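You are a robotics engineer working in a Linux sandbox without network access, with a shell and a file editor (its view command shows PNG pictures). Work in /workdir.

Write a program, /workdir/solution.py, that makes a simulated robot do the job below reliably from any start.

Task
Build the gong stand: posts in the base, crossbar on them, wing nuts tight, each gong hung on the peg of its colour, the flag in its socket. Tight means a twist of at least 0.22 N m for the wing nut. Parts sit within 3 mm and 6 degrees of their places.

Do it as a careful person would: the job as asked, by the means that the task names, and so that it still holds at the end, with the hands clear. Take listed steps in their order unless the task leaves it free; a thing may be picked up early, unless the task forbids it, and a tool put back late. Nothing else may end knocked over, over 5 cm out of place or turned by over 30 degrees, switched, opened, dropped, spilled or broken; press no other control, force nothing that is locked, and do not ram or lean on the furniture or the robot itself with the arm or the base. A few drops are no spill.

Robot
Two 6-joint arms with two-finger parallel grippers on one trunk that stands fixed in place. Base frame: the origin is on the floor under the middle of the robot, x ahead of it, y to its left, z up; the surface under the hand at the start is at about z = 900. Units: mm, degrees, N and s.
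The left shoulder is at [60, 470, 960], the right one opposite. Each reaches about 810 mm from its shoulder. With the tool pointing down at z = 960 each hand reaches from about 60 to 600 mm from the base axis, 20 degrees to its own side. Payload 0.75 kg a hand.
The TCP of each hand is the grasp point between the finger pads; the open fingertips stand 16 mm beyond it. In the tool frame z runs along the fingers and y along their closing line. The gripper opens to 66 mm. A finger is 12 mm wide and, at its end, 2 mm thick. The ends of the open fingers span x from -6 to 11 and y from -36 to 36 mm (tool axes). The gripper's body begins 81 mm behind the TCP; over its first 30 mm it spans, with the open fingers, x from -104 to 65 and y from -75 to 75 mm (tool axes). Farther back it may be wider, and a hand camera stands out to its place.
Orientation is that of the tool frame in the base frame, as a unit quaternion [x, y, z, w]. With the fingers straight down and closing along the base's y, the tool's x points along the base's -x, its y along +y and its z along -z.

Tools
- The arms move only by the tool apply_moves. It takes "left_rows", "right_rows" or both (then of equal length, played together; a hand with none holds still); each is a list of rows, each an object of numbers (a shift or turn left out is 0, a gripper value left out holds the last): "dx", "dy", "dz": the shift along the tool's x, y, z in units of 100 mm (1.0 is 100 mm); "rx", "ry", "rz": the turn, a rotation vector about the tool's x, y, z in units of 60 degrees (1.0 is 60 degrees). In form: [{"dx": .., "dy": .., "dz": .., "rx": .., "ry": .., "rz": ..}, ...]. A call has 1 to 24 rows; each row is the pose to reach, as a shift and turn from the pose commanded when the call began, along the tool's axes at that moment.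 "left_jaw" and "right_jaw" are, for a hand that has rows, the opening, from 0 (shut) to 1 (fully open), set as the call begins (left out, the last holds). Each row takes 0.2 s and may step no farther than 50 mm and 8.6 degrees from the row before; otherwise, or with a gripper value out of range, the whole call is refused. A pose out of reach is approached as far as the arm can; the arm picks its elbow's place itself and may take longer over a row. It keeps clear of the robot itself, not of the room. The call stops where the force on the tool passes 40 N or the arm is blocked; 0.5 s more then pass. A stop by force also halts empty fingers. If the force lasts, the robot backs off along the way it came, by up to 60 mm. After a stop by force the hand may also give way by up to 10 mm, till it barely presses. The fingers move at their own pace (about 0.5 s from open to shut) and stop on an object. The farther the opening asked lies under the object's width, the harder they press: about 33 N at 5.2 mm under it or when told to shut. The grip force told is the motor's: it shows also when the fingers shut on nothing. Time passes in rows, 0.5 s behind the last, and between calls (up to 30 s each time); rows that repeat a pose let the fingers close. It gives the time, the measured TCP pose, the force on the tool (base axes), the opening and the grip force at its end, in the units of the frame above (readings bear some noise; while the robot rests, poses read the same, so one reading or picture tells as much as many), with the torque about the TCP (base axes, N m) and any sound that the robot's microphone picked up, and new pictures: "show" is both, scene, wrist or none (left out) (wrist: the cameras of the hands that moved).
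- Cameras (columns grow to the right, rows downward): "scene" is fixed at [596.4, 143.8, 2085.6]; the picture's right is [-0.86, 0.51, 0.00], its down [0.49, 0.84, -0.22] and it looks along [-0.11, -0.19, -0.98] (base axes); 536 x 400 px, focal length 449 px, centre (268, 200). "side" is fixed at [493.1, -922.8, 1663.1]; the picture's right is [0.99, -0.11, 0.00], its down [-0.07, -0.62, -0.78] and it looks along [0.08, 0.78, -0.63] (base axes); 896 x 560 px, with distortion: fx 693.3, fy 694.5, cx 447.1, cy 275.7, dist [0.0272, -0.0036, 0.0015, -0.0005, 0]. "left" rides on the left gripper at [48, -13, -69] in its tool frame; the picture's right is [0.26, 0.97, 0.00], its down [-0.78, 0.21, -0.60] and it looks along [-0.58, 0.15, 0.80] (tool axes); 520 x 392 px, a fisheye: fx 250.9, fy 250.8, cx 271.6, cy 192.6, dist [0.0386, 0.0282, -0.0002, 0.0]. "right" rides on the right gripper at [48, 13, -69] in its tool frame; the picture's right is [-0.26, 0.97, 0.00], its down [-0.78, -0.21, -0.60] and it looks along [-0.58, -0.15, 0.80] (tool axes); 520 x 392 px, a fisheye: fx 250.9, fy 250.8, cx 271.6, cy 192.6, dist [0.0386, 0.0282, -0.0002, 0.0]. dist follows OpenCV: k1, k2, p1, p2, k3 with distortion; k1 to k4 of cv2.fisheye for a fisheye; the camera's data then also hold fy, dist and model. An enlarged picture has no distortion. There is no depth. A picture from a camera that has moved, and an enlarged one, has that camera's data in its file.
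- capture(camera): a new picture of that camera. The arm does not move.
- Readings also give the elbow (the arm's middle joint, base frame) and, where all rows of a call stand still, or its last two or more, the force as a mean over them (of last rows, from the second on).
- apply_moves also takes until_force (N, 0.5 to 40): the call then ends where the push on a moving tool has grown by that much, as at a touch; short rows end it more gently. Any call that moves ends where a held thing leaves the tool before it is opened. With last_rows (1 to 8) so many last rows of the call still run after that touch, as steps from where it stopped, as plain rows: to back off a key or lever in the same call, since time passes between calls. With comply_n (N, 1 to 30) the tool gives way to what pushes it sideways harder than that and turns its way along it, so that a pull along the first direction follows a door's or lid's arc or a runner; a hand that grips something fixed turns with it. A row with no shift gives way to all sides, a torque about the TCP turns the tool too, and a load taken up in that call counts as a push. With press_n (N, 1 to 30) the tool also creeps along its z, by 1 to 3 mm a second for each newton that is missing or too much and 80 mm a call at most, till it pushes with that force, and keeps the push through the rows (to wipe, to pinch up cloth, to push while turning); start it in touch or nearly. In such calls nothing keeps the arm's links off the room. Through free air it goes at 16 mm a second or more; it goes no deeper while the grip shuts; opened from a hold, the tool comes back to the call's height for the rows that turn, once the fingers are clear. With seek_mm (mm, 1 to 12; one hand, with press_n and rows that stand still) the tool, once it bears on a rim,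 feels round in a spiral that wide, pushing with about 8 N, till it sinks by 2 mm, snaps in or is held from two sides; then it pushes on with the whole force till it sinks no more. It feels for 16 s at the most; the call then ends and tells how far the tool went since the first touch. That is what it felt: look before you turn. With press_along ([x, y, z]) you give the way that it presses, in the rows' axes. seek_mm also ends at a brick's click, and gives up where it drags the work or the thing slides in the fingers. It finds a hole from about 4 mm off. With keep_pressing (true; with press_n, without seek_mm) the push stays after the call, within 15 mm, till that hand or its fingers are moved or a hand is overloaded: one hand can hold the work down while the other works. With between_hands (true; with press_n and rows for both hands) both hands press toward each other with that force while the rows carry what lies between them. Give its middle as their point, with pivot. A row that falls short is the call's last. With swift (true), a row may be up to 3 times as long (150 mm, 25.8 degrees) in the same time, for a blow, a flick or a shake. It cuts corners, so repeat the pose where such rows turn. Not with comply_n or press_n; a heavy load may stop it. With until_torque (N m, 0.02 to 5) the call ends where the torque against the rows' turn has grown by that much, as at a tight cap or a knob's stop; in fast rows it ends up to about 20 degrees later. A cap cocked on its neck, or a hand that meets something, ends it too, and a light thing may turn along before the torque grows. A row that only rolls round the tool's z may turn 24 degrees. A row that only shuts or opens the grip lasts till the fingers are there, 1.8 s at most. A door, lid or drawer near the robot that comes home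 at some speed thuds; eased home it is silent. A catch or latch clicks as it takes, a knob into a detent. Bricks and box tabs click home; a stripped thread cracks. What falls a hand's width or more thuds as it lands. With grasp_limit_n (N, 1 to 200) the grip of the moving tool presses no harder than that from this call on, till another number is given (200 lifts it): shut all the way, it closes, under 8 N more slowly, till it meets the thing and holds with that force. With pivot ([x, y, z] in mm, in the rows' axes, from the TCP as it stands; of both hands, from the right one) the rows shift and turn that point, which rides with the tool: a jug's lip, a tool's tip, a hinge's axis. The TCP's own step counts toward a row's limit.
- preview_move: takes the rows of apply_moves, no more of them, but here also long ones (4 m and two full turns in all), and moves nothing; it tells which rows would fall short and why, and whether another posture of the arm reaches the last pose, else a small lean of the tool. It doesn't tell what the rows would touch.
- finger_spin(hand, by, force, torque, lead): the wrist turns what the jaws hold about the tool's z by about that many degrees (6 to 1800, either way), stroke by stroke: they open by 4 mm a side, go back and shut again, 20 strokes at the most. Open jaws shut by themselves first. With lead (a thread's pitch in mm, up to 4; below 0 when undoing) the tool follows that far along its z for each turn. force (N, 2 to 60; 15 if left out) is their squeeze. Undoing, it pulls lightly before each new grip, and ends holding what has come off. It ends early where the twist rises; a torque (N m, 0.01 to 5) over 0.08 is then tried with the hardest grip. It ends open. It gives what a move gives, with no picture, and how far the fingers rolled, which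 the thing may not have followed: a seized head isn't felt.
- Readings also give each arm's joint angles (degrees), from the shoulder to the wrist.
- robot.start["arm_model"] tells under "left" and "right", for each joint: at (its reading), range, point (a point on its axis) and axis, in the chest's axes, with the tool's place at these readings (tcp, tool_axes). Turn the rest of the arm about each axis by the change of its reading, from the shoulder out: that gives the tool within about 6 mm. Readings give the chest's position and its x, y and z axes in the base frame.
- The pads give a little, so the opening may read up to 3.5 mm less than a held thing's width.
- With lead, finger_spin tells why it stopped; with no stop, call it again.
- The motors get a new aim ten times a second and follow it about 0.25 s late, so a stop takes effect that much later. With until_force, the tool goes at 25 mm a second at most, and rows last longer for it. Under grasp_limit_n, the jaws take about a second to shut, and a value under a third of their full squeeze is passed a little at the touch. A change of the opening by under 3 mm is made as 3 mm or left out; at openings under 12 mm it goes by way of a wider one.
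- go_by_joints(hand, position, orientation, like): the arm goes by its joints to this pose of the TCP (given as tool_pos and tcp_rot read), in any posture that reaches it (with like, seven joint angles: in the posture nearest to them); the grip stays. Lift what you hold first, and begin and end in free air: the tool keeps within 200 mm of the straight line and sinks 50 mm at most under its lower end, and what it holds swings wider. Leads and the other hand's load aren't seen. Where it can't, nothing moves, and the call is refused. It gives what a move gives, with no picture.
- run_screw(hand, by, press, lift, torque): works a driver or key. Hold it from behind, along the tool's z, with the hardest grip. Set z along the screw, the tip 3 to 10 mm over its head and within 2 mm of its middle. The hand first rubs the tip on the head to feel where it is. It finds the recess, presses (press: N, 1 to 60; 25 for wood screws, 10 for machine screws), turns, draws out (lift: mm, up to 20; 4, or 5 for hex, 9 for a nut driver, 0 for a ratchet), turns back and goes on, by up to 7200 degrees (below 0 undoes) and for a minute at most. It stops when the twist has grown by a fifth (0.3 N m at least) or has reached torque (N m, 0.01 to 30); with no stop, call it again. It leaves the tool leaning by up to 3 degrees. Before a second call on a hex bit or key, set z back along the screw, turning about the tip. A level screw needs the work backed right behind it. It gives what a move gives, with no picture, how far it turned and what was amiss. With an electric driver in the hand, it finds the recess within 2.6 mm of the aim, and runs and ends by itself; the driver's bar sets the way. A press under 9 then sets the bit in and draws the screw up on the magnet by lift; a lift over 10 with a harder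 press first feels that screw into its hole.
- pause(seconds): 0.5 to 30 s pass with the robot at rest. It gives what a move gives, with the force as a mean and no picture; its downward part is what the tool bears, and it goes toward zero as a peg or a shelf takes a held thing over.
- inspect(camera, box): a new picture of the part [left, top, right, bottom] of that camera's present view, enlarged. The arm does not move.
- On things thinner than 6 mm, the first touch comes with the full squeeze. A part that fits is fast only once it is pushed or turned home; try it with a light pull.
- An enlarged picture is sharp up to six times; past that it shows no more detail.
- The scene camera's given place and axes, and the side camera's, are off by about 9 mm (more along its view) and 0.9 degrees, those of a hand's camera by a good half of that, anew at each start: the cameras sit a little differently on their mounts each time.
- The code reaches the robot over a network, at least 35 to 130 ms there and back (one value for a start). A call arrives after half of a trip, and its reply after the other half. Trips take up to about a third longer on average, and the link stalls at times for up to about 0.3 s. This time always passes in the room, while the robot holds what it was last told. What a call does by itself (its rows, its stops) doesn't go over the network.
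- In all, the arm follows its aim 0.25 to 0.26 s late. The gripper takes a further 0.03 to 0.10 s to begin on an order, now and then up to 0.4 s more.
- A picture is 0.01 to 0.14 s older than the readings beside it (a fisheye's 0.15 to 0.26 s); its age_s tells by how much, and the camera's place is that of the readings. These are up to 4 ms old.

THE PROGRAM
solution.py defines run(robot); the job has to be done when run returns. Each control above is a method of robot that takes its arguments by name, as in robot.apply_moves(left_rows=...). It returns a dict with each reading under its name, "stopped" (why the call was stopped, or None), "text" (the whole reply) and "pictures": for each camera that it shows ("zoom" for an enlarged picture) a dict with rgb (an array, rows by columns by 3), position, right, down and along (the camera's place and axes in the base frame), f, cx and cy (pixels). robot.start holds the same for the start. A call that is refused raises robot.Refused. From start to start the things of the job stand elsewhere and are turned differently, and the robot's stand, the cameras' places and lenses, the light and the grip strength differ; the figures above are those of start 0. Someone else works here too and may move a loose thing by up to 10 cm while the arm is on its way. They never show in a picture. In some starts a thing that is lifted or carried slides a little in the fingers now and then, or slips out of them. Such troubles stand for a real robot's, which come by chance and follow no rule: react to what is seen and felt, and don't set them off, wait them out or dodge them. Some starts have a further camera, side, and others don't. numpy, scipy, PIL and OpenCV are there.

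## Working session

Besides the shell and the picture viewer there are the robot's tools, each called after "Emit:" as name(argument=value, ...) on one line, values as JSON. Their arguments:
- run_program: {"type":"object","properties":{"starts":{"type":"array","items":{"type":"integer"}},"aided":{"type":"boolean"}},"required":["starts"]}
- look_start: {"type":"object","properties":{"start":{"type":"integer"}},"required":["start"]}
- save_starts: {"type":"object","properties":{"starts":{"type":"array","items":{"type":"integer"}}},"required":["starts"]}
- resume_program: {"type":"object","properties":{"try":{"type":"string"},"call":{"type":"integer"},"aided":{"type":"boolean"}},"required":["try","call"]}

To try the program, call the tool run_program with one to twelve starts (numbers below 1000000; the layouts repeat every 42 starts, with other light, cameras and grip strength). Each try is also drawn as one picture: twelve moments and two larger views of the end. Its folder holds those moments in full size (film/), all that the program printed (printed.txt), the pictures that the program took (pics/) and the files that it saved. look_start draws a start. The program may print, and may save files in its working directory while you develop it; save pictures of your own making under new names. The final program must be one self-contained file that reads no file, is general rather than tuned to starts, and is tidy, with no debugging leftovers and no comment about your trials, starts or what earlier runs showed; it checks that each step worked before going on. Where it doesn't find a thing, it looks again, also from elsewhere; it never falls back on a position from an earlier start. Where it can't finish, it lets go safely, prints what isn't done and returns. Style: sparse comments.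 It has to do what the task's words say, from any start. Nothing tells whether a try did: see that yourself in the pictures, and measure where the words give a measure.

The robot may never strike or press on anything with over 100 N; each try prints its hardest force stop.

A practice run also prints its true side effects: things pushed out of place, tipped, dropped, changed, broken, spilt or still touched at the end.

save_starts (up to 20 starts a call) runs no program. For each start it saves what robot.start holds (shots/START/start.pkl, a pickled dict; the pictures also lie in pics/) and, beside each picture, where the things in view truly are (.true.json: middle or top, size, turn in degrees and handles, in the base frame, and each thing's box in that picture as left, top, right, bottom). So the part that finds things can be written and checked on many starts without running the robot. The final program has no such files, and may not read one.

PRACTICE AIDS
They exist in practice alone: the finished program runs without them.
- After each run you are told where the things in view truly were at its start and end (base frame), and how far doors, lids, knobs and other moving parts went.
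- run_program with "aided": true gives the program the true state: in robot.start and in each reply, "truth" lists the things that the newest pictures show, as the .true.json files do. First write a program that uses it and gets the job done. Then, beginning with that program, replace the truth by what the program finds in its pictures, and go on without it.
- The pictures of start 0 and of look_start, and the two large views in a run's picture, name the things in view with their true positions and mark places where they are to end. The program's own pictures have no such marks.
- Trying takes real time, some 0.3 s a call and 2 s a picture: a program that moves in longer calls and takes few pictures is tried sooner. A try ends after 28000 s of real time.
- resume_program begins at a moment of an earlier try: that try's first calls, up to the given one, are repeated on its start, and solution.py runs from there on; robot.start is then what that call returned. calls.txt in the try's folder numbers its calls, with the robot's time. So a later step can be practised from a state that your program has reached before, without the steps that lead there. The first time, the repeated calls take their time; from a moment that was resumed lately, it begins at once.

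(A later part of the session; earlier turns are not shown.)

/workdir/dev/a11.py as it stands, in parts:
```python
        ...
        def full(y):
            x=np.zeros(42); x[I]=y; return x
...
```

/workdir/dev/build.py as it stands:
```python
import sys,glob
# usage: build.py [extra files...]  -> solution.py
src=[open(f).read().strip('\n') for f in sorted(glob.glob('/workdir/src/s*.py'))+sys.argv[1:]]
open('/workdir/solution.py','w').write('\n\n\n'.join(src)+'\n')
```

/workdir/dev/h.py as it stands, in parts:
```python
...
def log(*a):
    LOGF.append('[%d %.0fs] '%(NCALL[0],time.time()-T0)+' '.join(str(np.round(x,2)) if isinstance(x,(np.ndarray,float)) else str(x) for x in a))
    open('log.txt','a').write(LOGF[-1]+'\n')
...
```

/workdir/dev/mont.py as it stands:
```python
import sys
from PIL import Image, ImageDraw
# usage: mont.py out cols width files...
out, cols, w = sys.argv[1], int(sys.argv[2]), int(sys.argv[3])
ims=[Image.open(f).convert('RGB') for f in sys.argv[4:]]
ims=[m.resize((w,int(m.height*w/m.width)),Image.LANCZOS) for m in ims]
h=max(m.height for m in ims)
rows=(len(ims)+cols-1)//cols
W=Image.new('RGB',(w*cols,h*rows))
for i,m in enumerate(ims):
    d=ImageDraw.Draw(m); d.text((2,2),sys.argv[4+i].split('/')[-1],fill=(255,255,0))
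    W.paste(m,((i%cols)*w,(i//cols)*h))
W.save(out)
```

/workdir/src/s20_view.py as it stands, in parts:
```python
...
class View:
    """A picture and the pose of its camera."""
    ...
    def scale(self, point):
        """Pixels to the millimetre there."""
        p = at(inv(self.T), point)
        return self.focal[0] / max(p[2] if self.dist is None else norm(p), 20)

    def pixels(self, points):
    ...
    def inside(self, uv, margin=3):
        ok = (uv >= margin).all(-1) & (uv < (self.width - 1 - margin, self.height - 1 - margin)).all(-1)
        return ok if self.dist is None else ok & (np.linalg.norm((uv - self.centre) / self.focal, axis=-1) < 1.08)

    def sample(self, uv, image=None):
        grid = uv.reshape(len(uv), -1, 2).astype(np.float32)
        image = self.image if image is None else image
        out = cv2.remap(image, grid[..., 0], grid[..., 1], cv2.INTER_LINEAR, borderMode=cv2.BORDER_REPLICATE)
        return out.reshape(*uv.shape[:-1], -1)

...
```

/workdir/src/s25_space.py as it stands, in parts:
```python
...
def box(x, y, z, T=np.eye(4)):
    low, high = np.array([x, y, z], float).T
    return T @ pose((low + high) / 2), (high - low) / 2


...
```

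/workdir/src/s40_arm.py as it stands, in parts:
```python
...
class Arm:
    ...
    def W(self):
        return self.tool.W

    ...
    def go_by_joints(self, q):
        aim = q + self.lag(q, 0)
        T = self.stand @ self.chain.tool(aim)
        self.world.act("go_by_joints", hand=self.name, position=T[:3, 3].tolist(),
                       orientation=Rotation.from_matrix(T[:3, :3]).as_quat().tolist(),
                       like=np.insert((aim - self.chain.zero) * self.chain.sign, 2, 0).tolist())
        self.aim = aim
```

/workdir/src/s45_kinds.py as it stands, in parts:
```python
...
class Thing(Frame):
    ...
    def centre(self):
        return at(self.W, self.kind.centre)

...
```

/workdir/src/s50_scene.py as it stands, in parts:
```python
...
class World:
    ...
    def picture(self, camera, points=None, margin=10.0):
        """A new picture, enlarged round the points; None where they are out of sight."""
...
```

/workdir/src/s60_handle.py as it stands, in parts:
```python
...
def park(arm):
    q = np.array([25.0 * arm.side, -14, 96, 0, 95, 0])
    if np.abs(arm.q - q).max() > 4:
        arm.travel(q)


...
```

View /workdir/pics/m.png

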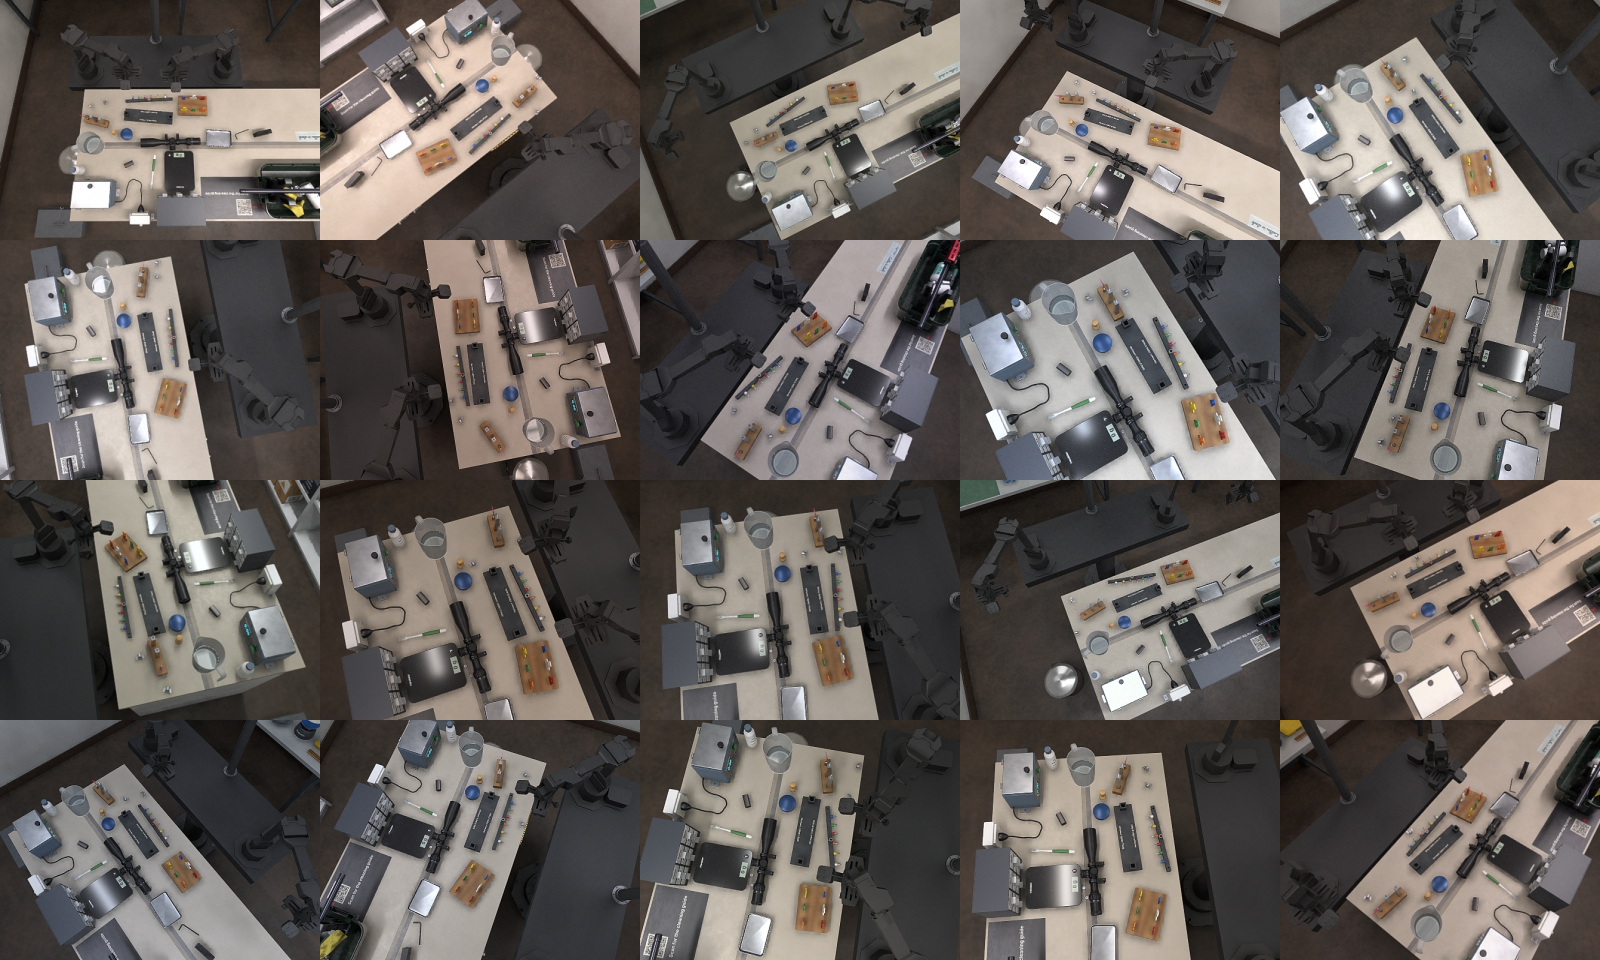

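```bash
cd /workdir; cat > src/s55_survey.py <<'EOF'
# ---------------------------------------------------------------- finding things from above

AREA = (150, 820), (-660, 600)


def top_view(world):
    """The bench at a pixel to the millimetre, pieced together from enlarged pictures and turned to look straight down."""
    (x0, x1), (y0, y1) = AREA
    whole = world.picture("scene")
    x, y = np.meshgrid(np.arange(x0, x1), np.arange(y1, y0, -1))
    ground = np.dstack([x, y, np.full(x.shape, world.table)])
    uv = whole.pixels(ground)
    coarse, known = whole.sample(uv), whole.inside(uv, 0)
    size = np.array([whole.width, whole.height])
    tile = size * np.clip(whole.scale(ground.mean((0, 1))) * .85, 1 / 6, 1)
    low, high = uv[known].min(0), uv[known].max(0)
    corners = [np.linspace(a, max(a, b - t), int((b - a) / (.93 * t)) + 1) for a, b, t in zip(low, high, tile)]
    total, weights = .01 * coarse, np.full(x.shape + (1,), .01, np.float32)
    for corner in itertools.product(*corners):
        corner = np.minimum(corner, size - tile - 1)
        if ((uv > corner) & (uv < corner + tile)).all(-1)[:, 50:-70].sum() < 2000:
            continue
        reply = world.robot.inspect(camera="scene", box=np.r_[corner, corner + tile].round(1).tolist())
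        view = View(reply["pictures"]["zoom"], whole.T)
        spot = view.pixels(ground)
        weight = np.clip(np.minimum(spot, (view.width, view.height) - spot - 1).min(-1), 0, 30)[..., None]
        fine, shown = view.sample(spot, view.rgb.astype(np.float32)), weight[..., 0] > 0
        total += weight * fine * np.median((coarse[shown] + 1) / (fine[shown] + 1), 0)
        weights += weight
    eye = whole.T[:3, 3]
    return View(dict(rgb=np.clip(total / weights, 0, 255) * known[..., None], f=eye[2] - world.table, position=eye,
                     cx=eye[0] - x0 + .5, cy=y1 - eye[1] + .5, right=X, down=-Y, along=-Z))
EOF
cd dev; cat > e11.py <<'EOF'
@guarded
def run(robot):
    w=World(robot)
    w.clutter=[box((200,1200),(-900,900),(900,1060))]
    for a in w.arms: log(a.q,a.W[:3,3]); a.go_by_joints(a.q+[0,-3,0,0,0,0])
    for a in w.arms: park(a)
    t=time.time(); top=top_view(w); log('top',time.time()-t)
    cv2.imwrite('top.png',top.rgb[:,:,::-1])
    pickle.dump(dict(rgb=top.rgb,f=top.focal[0],position=top.T[:3,3],cx=top.centre[0]+.5,cy=top.centre[1]+.5,right=X,down=-Y,along=-Z),open('top.pkl','wb'))
EOF
python3 build.py h.py e11.py
```

```text
(no output)
```

Emit:
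run_program(starts=[4,7,9,12,14,17,20,25], aided=true)

```text
start 4: the program ran to its end; ended at 16 s after 19 calls; force stops 0; side effects: none; picture: runs/023_start4/film.png
truly, at the start (base frame, mm): gong stand base middle [553.0, 44.0, 917.0], turned -81.0 degrees; square post middle [520.0, -178.0, 974.0], turned -67.0 degrees; square post middle [540.0, -224.0, 974.0], turned -67.0 degrees; white gong middle [451.0, 367.0, 942.0], turned -74.0 degrees; yellow gong middle [540.0, 332.0, 940.0], turned -74.0 degrees; orange gong middle [508.0, 444.0, 938.0], turned -74.0 degrees; red gong middle [435.0, 423.0, 936.0], turned -74.0 degrees; green gong middle [524.0, 388.0, 935.0], turned -74.0 degrees; blue gong middle [467.0, 311.0, 933.0], turned -74.0 degrees; crossbar middle [452.0, 60.0, 914.0], turned -90.0 degrees; wind flag middle [566.0, -285.0, 942.0], turned -67.0 degrees; wing nut middle [415.0, -258.0, 908.0], turned -129.0 degrees; wing nut middle [434.0, -126.0, 908.0], turned 23.0 degrees; slotted gong holder middle [488.0, 378.0, 908.0], turned -74.0 degrees; post holder middle [540.0, -224.0, 912.0], turned -67.0 degrees
truly, at the end (base frame, mm): gong stand base middle [553.0, 44.0, 917.0], turned -81.0 degrees; square post middle [520.0, -178.0, 974.0], turned -67.0 degrees; square post middle [540.0, -224.0, 974.0], turned -67.0 degrees; white gong middle [451.0, 367.0, 942.0], turned -74.0 degrees; yellow gong middle [540.0, 332.0, 940.0], turned -74.0 degrees; orange gong middle [508.0, 444.0, 938.0], turned -74.0 degrees; red gong middle [435.0, 423.0, 936.0], turned -74.0 degrees; green gong middle [524.0, 388.0, 935.0], turned -74.0 degrees; blue gong middle [467.0, 311.0, 933.0], turned -74.0 degrees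; crossbar middle [452.0, 60.0, 914.0], turned -90.0 degrees; wind flag middle [566.0, -285.0, 942.0], turned -67.0 degrees; wing nut middle [415.0, -258.0, 908.0], turned -129.0 degrees; wing nut middle [434.0, -126.0, 908.0], turned 23.0 degrees; slotted gong holder middle [488.0, 378.0, 908.0], turned -74.0 degrees; hex key middle [675.0, 630.0, 902.0], turned -70.0 degrees
calls 19 real 18

start 7: the program ran to its end; ended at 19 s after 18 calls; force stops 0; side effects: none; picture: runs/023_start7/film.png
truly, at the start (base frame, mm): gong stand base middle [541.0, 8.0, 917.0], turned -93.0 degrees; square post middle [530.0, -251.0, 974.0], turned -65.0 degrees; square post middle [552.0, -296.0, 974.0], turned -65.0 degrees; white gong middle [495.0, 313.0, 942.0], turned -95.0 degrees; yellow gong middle [566.0, 248.0, 940.0], turned -95.0 degrees; orange gong middle [576.0, 363.0, 938.0], turned -95.0 degrees; red gong middle [501.0, 370.0, 936.0], turned -95.0 degrees; green gong middle [571.0, 306.0, 935.0], turned -95.0 degrees; blue gong middle [490.0, 255.0, 933.0], turned -95.0 degrees; crossbar middle [452.0, 10.0, 914.0], turned -90.0 degrees; wind flag middle [580.0, -356.0, 942.0], turned -65.0 degrees; wing nut middle [416.0, -196.0, 908.0], turned -168.0 degrees; wing nut middle [392.0, -102.0, 908.0], turned 74.0 degrees; slotted gong holder middle [533.0, 309.0, 908.0], turned -95.0 degrees; post holder middle [552.0, -296.0, 912.0], turned -65.0 degrees; steel parts tray middle [700.0, 430.0, 909.0], turned -94.0 degrees
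truly, at the end (base frame, mm): gong stand base middle [541.0, 8.0, 917.0], turned -93.0 degrees; square post middle [530.0, -251.0, 974.0], turned -65.0 degrees; square post middle [552.0, -296.0, 974.0], turned -65.0 degrees; white gong middle [495.0, 313.0, 942.0], turned -95.0 degrees; yellow gong middle [566.0, 248.0, 940.0], turned -95.0 degrees; orange gong middle [576.0, 363.0, 938.0], turned -95.0 degrees; red gong middle [501.0, 370.0, 936.0], turned -95.0 degrees; green gong middle [571.0, 306.0, 935.0], turned -95.0 degrees; blue gong middle [490.0, 255.0, 933.0], turned -95.0 degrees; crossbar middle [452.0, 10.0, 914.0], turned -90.0 degrees; wind flag middle [580.0, -356.0, 942.0], turned -65.0 degrees; wing nut middle [416.0, -196.0, 908.0], turned -168.0 degrees; wing nut middle [392.0, -102.0, 908.0], turned 74.0 degrees; slotted gong holder middle [533.0, 309.0, 908.0], turned -95.0 degrees; post holder middle [552.0, -296.0, 912.0], turned -65.0 degrees; hex key middle [675.0, 580.0, 902.0], turned -70.0 degrees
calls 18 real 20

start 9: the program ran to its end; ended at 18 s after 15 calls; force stops 0; side effects: none; picture: runs/023_start9/film.png
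truly, at the start (base frame, mm): gong stand base middle [510.0, -7.0, 917.0], turned -90.0 degrees; square post middle [519.0, -201.0, 974.0], turned -90.0 degrees; square post middle [519.0, -251.0, 974.0], turned -90.0 degrees; white gong middle [401.0, 327.0, 942.0], turned -106.0 degrees; yellow gong middle [458.0, 251.0, 940.0], turned -106.0 degrees; orange gong middle [490.0, 362.0, 938.0], turned -106.0 degrees; red gong middle [417.0, 383.0, 936.0], turned -106.0 degrees; green gong middle [474.0, 306.0, 935.0], turned -106.0 degrees; blue gong middle [385.0, 272.0, 933.0], turned -106.0 degrees; crossbar middle [402.0, 37.0, 914.0], turned -97.0 degrees; wind flag middle [518.0, -317.0, 942.0], turned -90.0 degrees; wing nut middle [584.0, -315.0, 908.0], turned -88.0 degrees; wing nut middle [445.0, -264.0, 908.0], turned 84.0 degrees; slotted gong holder middle [437.0, 317.0, 908.0], turned -106.0 degrees; post holder middle [519.0, -251.0, 912.0], turned -90.0 degrees; wax tin lid middle [625.0, -120.0, 919.0], turned -90.0 degrees
truly, at the end (base frame, mm): gong stand base middle [510.0, -7.0, 917.0], turned -90.0 degrees; square post middle [519.0, -201.0, 974.0], turned -90.0 degrees; square post middle [519.0, -251.0, 974.0], turned -90.0 degrees; white gong middle [401.0, 327.0, 942.0], turned -106.0 degrees; yellow gong middle [458.0, 251.0, 940.0], turned -106.0 degrees; orange gong middle [490.0, 362.0, 938.0], turned -106.0 degrees; red gong middle [417.0, 383.0, 936.0], turned -106.0 degrees; green gong middle [474.0, 306.0, 935.0], turned -106.0 degrees; blue gong middle [385.0, 272.0, 933.0], turned -106.0 degrees; crossbar middle [402.0, 37.0, 914.0], turned -97.0 degrees; wind flag middle [518.0, -317.0, 942.0], turned -90.0 degrees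; wing nut middle [584.0, -315.0, 908.0], turned -88.0 degrees; wing nut middle [445.0, -264.0, 908.0], turned 84.0 degrees; slotted gong holder middle [437.0, 317.0, 908.0], turned -106.0 degrees; hex key middle [625.0, 580.0, 902.0], turned -70.0 degrees; empty rifle magazine middle [625.0, 685.0, 927.0], turned -78.0 degrees
calls 15 real 18

start 12: the program ran to its end; ended at 20 s after 19 calls; force stops 0; side effects: none; picture: runs/023_start12/film.png
truly, at the start (base frame, mm): gong stand base middle [443.0, 14.0, 917.0], turned -89.0 degrees; square post middle [379.0, -250.0, 974.0], turned -96.0 degrees; square post middle [374.0, -300.0, 974.0], turned -96.0 degrees; white gong middle [374.0, 294.0, 942.0], turned -98.0 degrees; yellow gong middle [440.0, 226.0, 940.0], turned -98.0 degrees; orange gong middle [457.0, 341.0, 938.0], turned -98.0 degrees; red gong middle [382.0, 352.0, 936.0], turned -98.0 degrees; green gong middle [449.0, 283.0, 935.0], turned -98.0 degrees; blue gong middle [365.0, 237.0, 933.0], turned -98.0 degrees; crossbar middle [337.0, 19.0, 914.0], turned -85.0 degrees; wind flag middle [367.0, -366.0, 942.0], turned -96.0 degrees; wing nut middle [288.0, -226.0, 908.0], turned -85.0 degrees; wing nut middle [513.0, -188.0, 908.0], turned 15.0 degrees; slotted gong holder middle [411.0, 289.0, 908.0], turned -98.0 degrees; post holder middle [374.0, -300.0, 912.0], turned -96.0 degrees; wax tin lid middle [575.0, -120.0, 919.0], turned -90.0 degrees
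truly, at the end (base frame, mm): gong stand base middle [443.0, 14.0, 917.0], turned -89.0 degrees; square post middle [379.0, -250.0, 974.0], turned -96.0 degrees; square post middle [374.0, -300.0, 974.0], turned -96.0 degrees; white gong middle [374.0, 294.0, 942.0], turned -98.0 degrees; yellow gong middle [440.0, 226.0, 940.0], turned -98.0 degrees; orange gong middle [457.0, 341.0, 938.0], turned -98.0 degrees; red gong middle [382.0, 352.0, 936.0], turned -98.0 degrees; green gong middle [449.0, 283.0, 935.0], turned -98.0 degrees; blue gong middle [365.0, 237.0, 933.0], turned -98.0 degrees; crossbar middle [337.0, 19.0, 914.0], turned -85.0 degrees; wind flag middle [367.0, -366.0, 942.0], turned -96.0 degrees; wing nut middle [288.0, -226.0, 908.0], turned -85.0 degrees; wing nut middle [513.0, -188.0, 908.0], turned 15.0 degrees; post holder middle [374.0, -300.0, 912.0], turned -96.0 degrees; hex key middle [575.0, 580.0, 902.0], turned -70.0 degrees; slotted gong holder middle [411.0, 289.0, 908.0], turned -98.0 degrees
calls 19 real 18

start 14: the program ran to its end; ended at 14 s after 20 calls; force stops 0; side effects: none; picture: runs/023_start14/film.png
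truly, at the start (base frame, mm): gong stand base middle [563.0, 13.0, 917.0], turned -90.0 degrees; square post middle [530.0, -212.0, 974.0], turned -80.0 degrees; square post middle [539.0, -262.0, 974.0], turned -80.0 degrees; white gong middle [470.0, 316.0, 942.0], turned -98.0 degrees; yellow gong middle [538.0, 249.0, 940.0], turned -98.0 degrees; orange gong middle [553.0, 364.0, 938.0], turned -98.0 degrees; red gong middle [478.0, 374.0, 936.0], turned -98.0 degrees; green gong middle [545.0, 306.0, 935.0], turned -98.0 degrees; blue gong middle [462.0, 259.0, 933.0], turned -98.0 degrees; crossbar middle [448.0, 30.0, 914.0], turned 77.0 degrees; wind flag middle [550.0, -327.0, 942.0], turned -80.0 degrees; wing nut middle [625.0, -390.0, 908.0], turned 161.0 degrees; wing nut middle [430.0, -355.0, 908.0], turned -162.0 degrees; empty rifle magazine middle [675.0, 685.0, 927.0], turned -78.0 degrees
truly, at the end (base frame, mm): gong stand base middle [563.0, 13.0, 917.0], turned -90.0 degrees; square post middle [530.0, -212.0, 974.0], turned -80.0 degrees; square post middle [539.0, -262.0, 974.0], turned -80.0 degrees; white gong middle [470.0, 316.0, 942.0], turned -98.0 degrees; yellow gong middle [538.0, 249.0, 940.0], turned -98.0 degrees; orange gong middle [553.0, 364.0, 938.0], turned -98.0 degrees; red gong middle [478.0, 374.0, 936.0], turned -98.0 degrees; green gong middle [545.0, 306.0, 935.0], turned -98.0 degrees; blue gong middle [462.0, 259.0, 933.0], turned -98.0 degrees; crossbar middle [448.0, 30.0, 914.0], turned 77.0 degrees; wind flag middle [550.0, -327.0, 942.0], turned -80.0 degrees; wing nut middle [625.0, -390.0, 908.0], turned 161.0 degrees; wing nut middle [430.0, -355.0, 908.0], turned -162.0 degrees; slotted gong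 holder middle [508.0, 311.0, 908.0], turned -98.0 degrees; hex key middle [675.0, 580.0, 902.0], turned -70.0 degrees
calls 20 real 18

start 17: the program ran to its end; ended at 15 s after 18 calls; force stops 0; side effects: none; picture: runs/023_start17/film.png
truly, at the start (base frame, mm): gong stand base middle [530.0, -99.0, 917.0], turned -89.0 degrees; square post middle [524.0, -315.0, 974.0], turned -79.0 degrees; square post middle [533.0, -364.0, 974.0], turned -79.0 degrees; white gong middle [435.0, 207.0, 942.0], turned -105.0 degrees; yellow gong middle [494.0, 131.0, 940.0], turned -105.0 degrees; orange gong middle [523.0, 244.0, 938.0], turned -105.0 degrees; red gong middle [450.0, 263.0, 936.0], turned -105.0 degrees; green gong middle [509.0, 188.0, 935.0], turned -105.0 degrees; blue gong middle [420.0, 151.0, 933.0], turned -105.0 degrees; crossbar middle [424.0, -134.0, 914.0], turned -88.0 degrees; wind flag middle [546.0, -429.0, 942.0], turned -79.0 degrees; wing nut middle [348.0, -148.0, 908.0], turned 111.0 degrees; wing nut middle [406.0, -408.0, 908.0], turned -29.0 degrees; empty rifle magazine middle [625.0, 585.0, 927.0], turned -78.0 degrees; post holder middle [533.0, -364.0, 912.0], turned -79.0 degrees; wax tin lid middle [625.0, -220.0, 919.0], turned -90.0 degrees
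truly, at the end (base frame, mm): gong stand base middle [530.0, -99.0, 917.0], turned -89.0 degrees; square post middle [524.0, -315.0, 974.0], turned -79.0 degrees; square post middle [533.0, -364.0, 974.0], turned -79.0 degrees; white gong middle [435.0, 207.0, 942.0], turned -105.0 degrees; yellow gong middle [494.0, 131.0, 940.0], turned -105.0 degrees; orange gong middle [523.0, 244.0, 938.0], turned -105.0 degrees; red gong middle [450.0, 263.0, 936.0], turned -105.0 degrees; green gong middle [509.0, 188.0, 935.0], turned -105.0 degrees; blue gong middle [420.0, 151.0, 933.0], turned -105.0 degrees; crossbar middle [424.0, -134.0, 914.0], turned -88.0 degrees; wind flag middle [546.0, -429.0, 942.0], turned -79.0 degrees; wing nut middle [348.0, -148.0, 908.0], turned 111.0 degrees; wing nut middle [406.0, -408.0, 908.0], turned -29.0 degrees; post holder middle [533.0, -364.0, 912.0], turned -79.0 degrees; empty rifle magazine middle [625.0, 585.0, 927.0], turned -78.0 degrees; hex key middle [625.0, 480.0, 902.0], turned -70.0 degrees
calls 18 real 18

start 20: the program ran to its end; ended at 15 s after 17 calls; force stops 0; side effects: none; picture: runs/023_start20/film.png
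truly, at the start (base frame, mm): gong stand base middle [408.0, 18.0, 917.0], turned -98.0 degrees; square post middle [411.0, -261.0, 974.0], turned -100.0 degrees; square post middle [403.0, -311.0, 974.0], turned -100.0 degrees; white gong middle [359.0, 314.0, 942.0], turned -85.0 degrees; yellow gong middle [439.0, 263.0, 940.0], turned -85.0 degrees; orange gong middle [429.0, 378.0, 938.0], turned -85.0 degrees; red gong middle [354.0, 372.0, 936.0], turned -85.0 degrees; green gong middle [434.0, 320.0, 935.0], turned -85.0 degrees; blue gong middle [364.0, 256.0, 933.0], turned -85.0 degrees; crossbar middle [307.0, 56.0, 914.0], turned -91.0 degrees; wind flag middle [392.0, -376.0, 942.0], turned -100.0 degrees; wing nut middle [246.0, 13.0, 908.0], turned -110.0 degrees; wing nut middle [305.0, -351.0, 908.0], turned 27.0 degrees; slotted gong holder middle [396.0, 317.0, 908.0], turned -85.0 degrees; post holder middle [403.0, -311.0, 912.0], turned -100.0 degrees; rifle scope middle [575.0, 142.0, 929.0], turned -88.0 degrees
truly, at the end (base frame, mm): gong stand base middle [408.0, 18.0, 917.0], turned -98.0 degrees; square post middle [411.0, -261.0, 974.0], turned -100.0 degrees; square post middle [403.0, -311.0, 974.0], turned -100.0 degrees; white gong middle [359.0, 314.0, 942.0], turned -85.0 degrees; yellow gong middle [439.0, 263.0, 940.0], turned -85.0 degrees; orange gong middle [429.0, 378.0, 938.0], turned -85.0 degrees; red gong middle [354.0, 372.0, 936.0], turned -85.0 degrees; green gong middle [434.0, 320.0, 935.0], turned -85.0 degrees; blue gong middle [364.0, 256.0, 933.0], turned -85.0 degrees; crossbar middle [307.0, 56.0, 914.0], turned -91.0 degrees; wind flag middle [392.0, -376.0, 942.0], turned -100.0 degrees; wing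 nut middle [246.0, 13.0, 908.0], turned -110.0 degrees; wing nut middle [305.0, -351.0, 908.0], turned 27.0 degrees; hex key middle [525.0, 580.0, 902.0], turned -70.0 degrees; empty rifle magazine middle [525.0, 685.0, 927.0], turned -78.0 degrees; slotted gong holder middle [396.0, 317.0, 908.0], turned -85.0 degrees
calls 17 real 16

start 25: the program ran to its end; ended at 22 s after 19 calls; force stops 0; side effects: none; picture: runs/023_start25/film.png
truly, at the start (base frame, mm): gong stand base middle [498.0, -81.0, 917.0], turned -95.0 degrees; square post middle [506.0, -360.0, 974.0], turned -121.0 degrees; square post middle [481.0, -402.0, 974.0], turned -121.0 degrees; white gong middle [410.0, 219.0, 942.0], turned -110.0 degrees; yellow gong middle [462.0, 139.0, 940.0], turned -110.0 degrees; orange gong middle [502.0, 248.0, 938.0], turned -110.0 degrees; red gong middle [430.0, 274.0, 936.0], turned -110.0 degrees; green gong middle [482.0, 193.0, 935.0], turned -110.0 degrees; blue gong middle [390.0, 165.0, 933.0], turned -110.0 degrees; crossbar middle [399.0, -152.0, 914.0], turned -91.0 degrees; wind flag middle [447.0, -460.0, 942.0], turned -121.0 degrees; wing nut middle [543.0, -270.0, 908.0], turned -102.0 degrees; wing nut middle [581.0, -451.0, 908.0], turned -41.0 degrees; slotted gong holder middle [446.0, 206.0, 908.0], turned -110.0 degrees; post holder middle [481.0, -403.0, 912.0], turned -121.0 degrees; wax tin lid middle [625.0, -220.0, 919.0], turned -90.0 degrees
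truly, at the end (base frame, mm): gong stand base middle [498.0, -81.0, 917.0], turned -95.0 degrees; square post middle [506.0, -360.0, 974.0], turned -121.0 degrees; square post middle [481.0, -402.0, 974.0], turned -121.0 degrees; white gong middle [410.0, 219.0, 942.0], turned -110.0 degrees; yellow gong middle [462.0, 139.0, 940.0], turned -110.0 degrees; orange gong middle [502.0, 248.0, 938.0], turned -110.0 degrees; red gong middle [430.0, 274.0, 936.0], turned -110.0 degrees; green gong middle [482.0, 193.0, 935.0], turned -110.0 degrees; blue gong middle [390.0, 165.0, 933.0], turned -110.0 degrees; crossbar middle [399.0, -152.0, 914.0], turned -91.0 degrees; wind flag middle [447.0, -460.0, 942.0], turned -121.0 degrees; wing nut middle [543.0, -270.0, 908.0], turned -102.0 degrees; wing nut middle [581.0, -451.0, 908.0], turned -41.0 degrees; post holder middle [481.0, -403.0, 912.0], turned -121.0 degrees; empty rifle magazine middle [625.0, 585.0, 927.0], turned -78.0 degrees; hex key middle [625.0, 480.0, 902.0], turned -70.0 degrees
calls 19 real 20
```

```bash
cd /workdir/runs; for d in 02[3-9]* 030*; do echo $d; cat $d/log.txt | cut -c1-150; done; python3 ../dev/mont.py /workdir/pics/m.png 4 450 02[3-9]*/top.png 030*/top.png
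```

```text
023_start12
[0 0s] [-48.82   8.33  67.64  -0.08 105.16 -48.73] [ 277.8  220.4 1135.9]
[1 1s] [ 61.34  37.61  31.98   0.22 111.7   60.96] [ 281.4  -63.1 1107.4]
[19 18s] top 7.43
023_start14
[0 1s] [50.51 13.22 68.33  0.02 99.51 50.17] [ 290.7  750.  1102.1]
[1 1s] [-35.2   13.71  68.47   0.05  99.54 -35.08] [ 357.2 -679.7 1098.3]
[20 18s] top 11.93
023_start17
[0 1s] [37.24 13.66 68.89  0.03 99.01 37.13] [ 349.9  690.6 1096.6]
[1 2s] [ 49.99  18.38  60.3    0.01 102.37  49.76] [ 308.8 -173.5 1109.6]
[18 18s] top 9.8
023_start20
[0 1s] [-49.17  11.78  68.7    0.08 100.66 -49.04] [ 291.9  202.1 1109.4]
[1 2s] [  0.12  -7.78  79.78  -0.24 109.03  -0.3 ] [ 300.3 -470.3 1156.1]
[17 16s] top 7.7
023_start25
[0 1s] [-61.3   37.86  31.4   -0.01 111.92 -61.07] [ 282.8   62.8 1108.2]
[1 2s] [ 50.18  19.54  58.9   -0.03 103.02  49.95] [ 310.4 -169.8 1108.8]
[19 20s] top 8.03
023_start4
[0 1s] [-49.23  14.6   59.67  -0.01 106.95 -49.12] [ 296.1  196.1 1137.6]
[1 1s] [  0.14  -7.82  79.83  -0.12 108.79  -0.12] [ 300.9 -469.8 1155.9]
[19 18s] top 10.08
023_start7
[0 1s] [-30.6   11.76  68.73  -0.03 100.69 -30.39] [ 364.8  289.7 1109.3]
[1 1s] [ 60.76  32.26  40.41   0.06 108.16  60.42] [ 278.   -80.1 1108.3]
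[18 20s] top 9.99
023_start9
[0 0s] [-38.37  10.75  69.91   0.06 100.55 -38.24] [ 333.6  253.6 1109.6]
[1 1s] [ 60.75  31.7   41.28   0.01 107.95  60.41] [ 277.   -82.3 1108.4]
[15 18s] top 8.11
030*cat: '030*/log.txt': No such file or directory
Traceback (most recent call last):
  File "/workdir/runs/../dev/mont.py", line 5, in <module>
    ims=[Image.open(f).convert('RGB') for f in sys.argv[4:]]
         ~~~~~~~~~~^^^
FileNotFoundError: [Errno 2] No such file or directory: '030*/top.png'
```

View /workdir/pics/m.png

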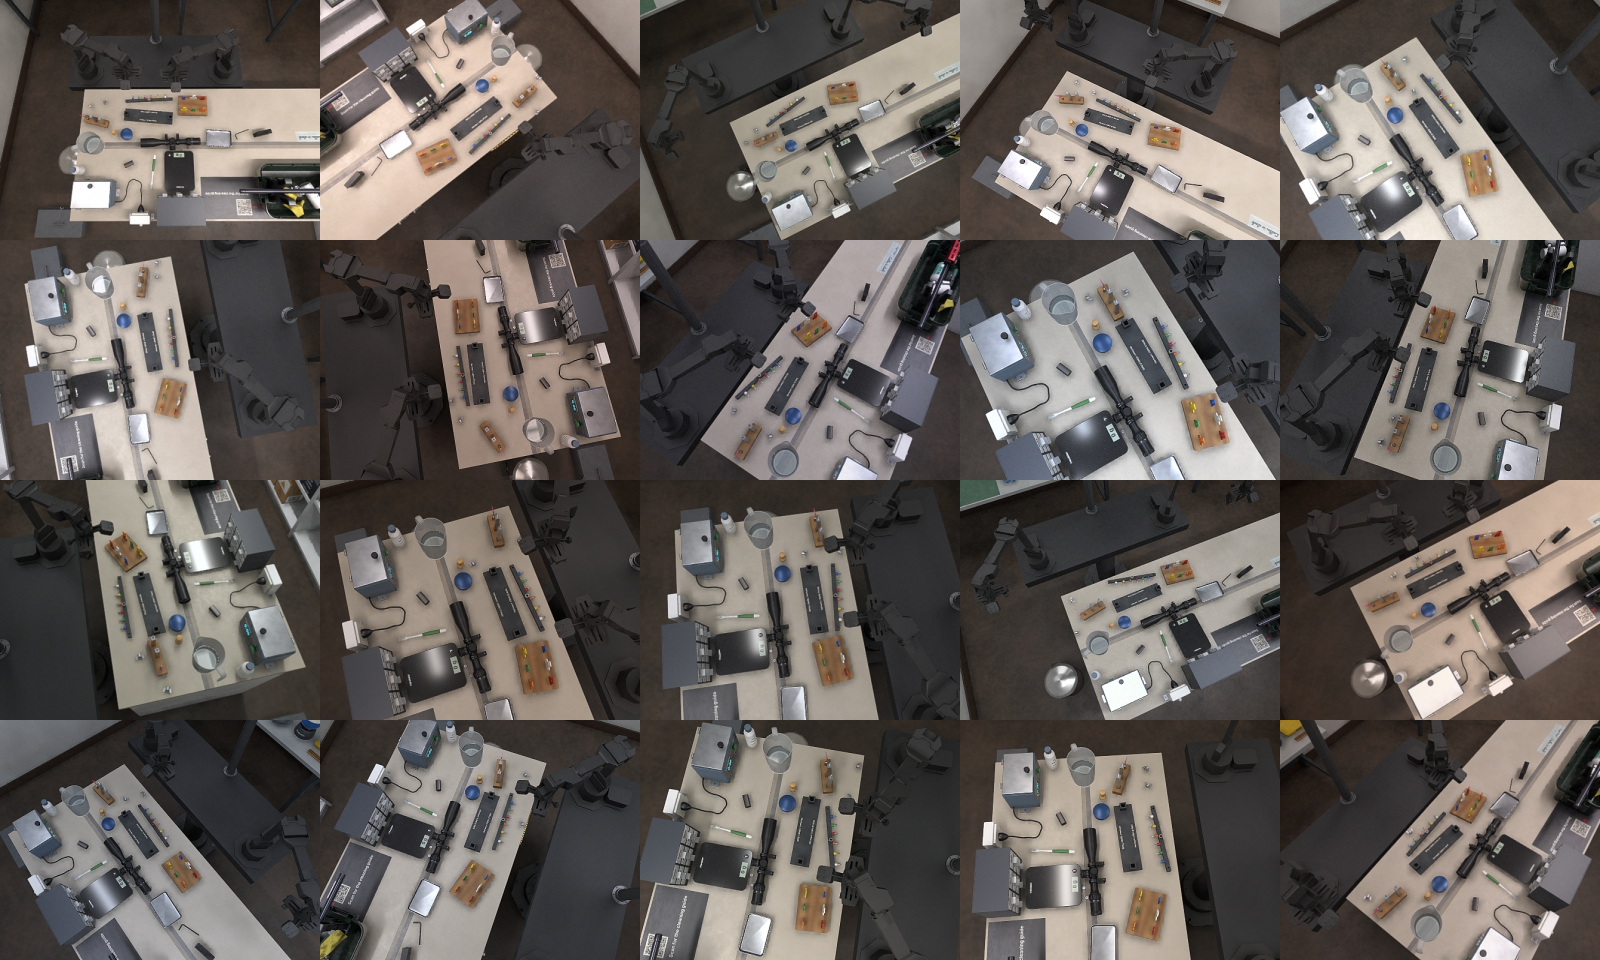

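```bash
cd /workdir; ls; wc -l src/*.py dev/*.py
```

```text
dev
pics
runs
shots
solution.py
src
start0
   108 src/s00_geom.py
   109 src/s10_shape.py
    98 src/s15_parts.py
   198 src/s20_view.py
    95 src/s25_space.py
    71 src/s30_chain.py
   109 src/s35_world.py
   216 src/s40_arm.py
    87 src/s45_kinds.py
   126 src/s50_scene.py
    32 src/s55_survey.py
   255 src/s60_handle.py
    54 src/s70_join.py
    11 dev/a1.py
    18 dev/a10.py
    44 dev/a11.py
     7 dev/a12.py
    32 dev/a13.py
     9 dev/a14.py
     7 dev/a15.py
    23 dev/a16.py
    25 dev/a17.py
    23 dev/a18.py
    16 dev/a19.py
    13 dev/a2.py
    16 dev/a20.py
     8 dev/a21.py
     8 dev/a3.py
    17 dev/a4.py
    15 dev/a5.py
    11 dev/a6.py
    28 dev/a7.py
    28 dev/a8.py
    33 dev/a9.py
     4 dev/build.py
    38 dev/bundle.py
    19 dev/e1.py
    40 dev/e10.py
     9 dev/e11.py
    31 dev/e2.py
    29 dev/e3.py
    25 dev/e4.py
    30 dev/e5.py
    21 dev/e6.py
    30 dev/e7.py
    32 dev/e8.py
    53 dev/e9.py
    83 dev/h.py
    27 dev/kin.py
    21 dev/lib.py
    13 dev/mont.py
    19 dev/p2.py
    14 dev/p3.py
    53 dev/p4.py
    56 dev/p5.py
    42 dev/p6.py
    29 dev/pj.py
    39 dev/probe_lib.py
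    19 dev/u.py
  2726 total
```

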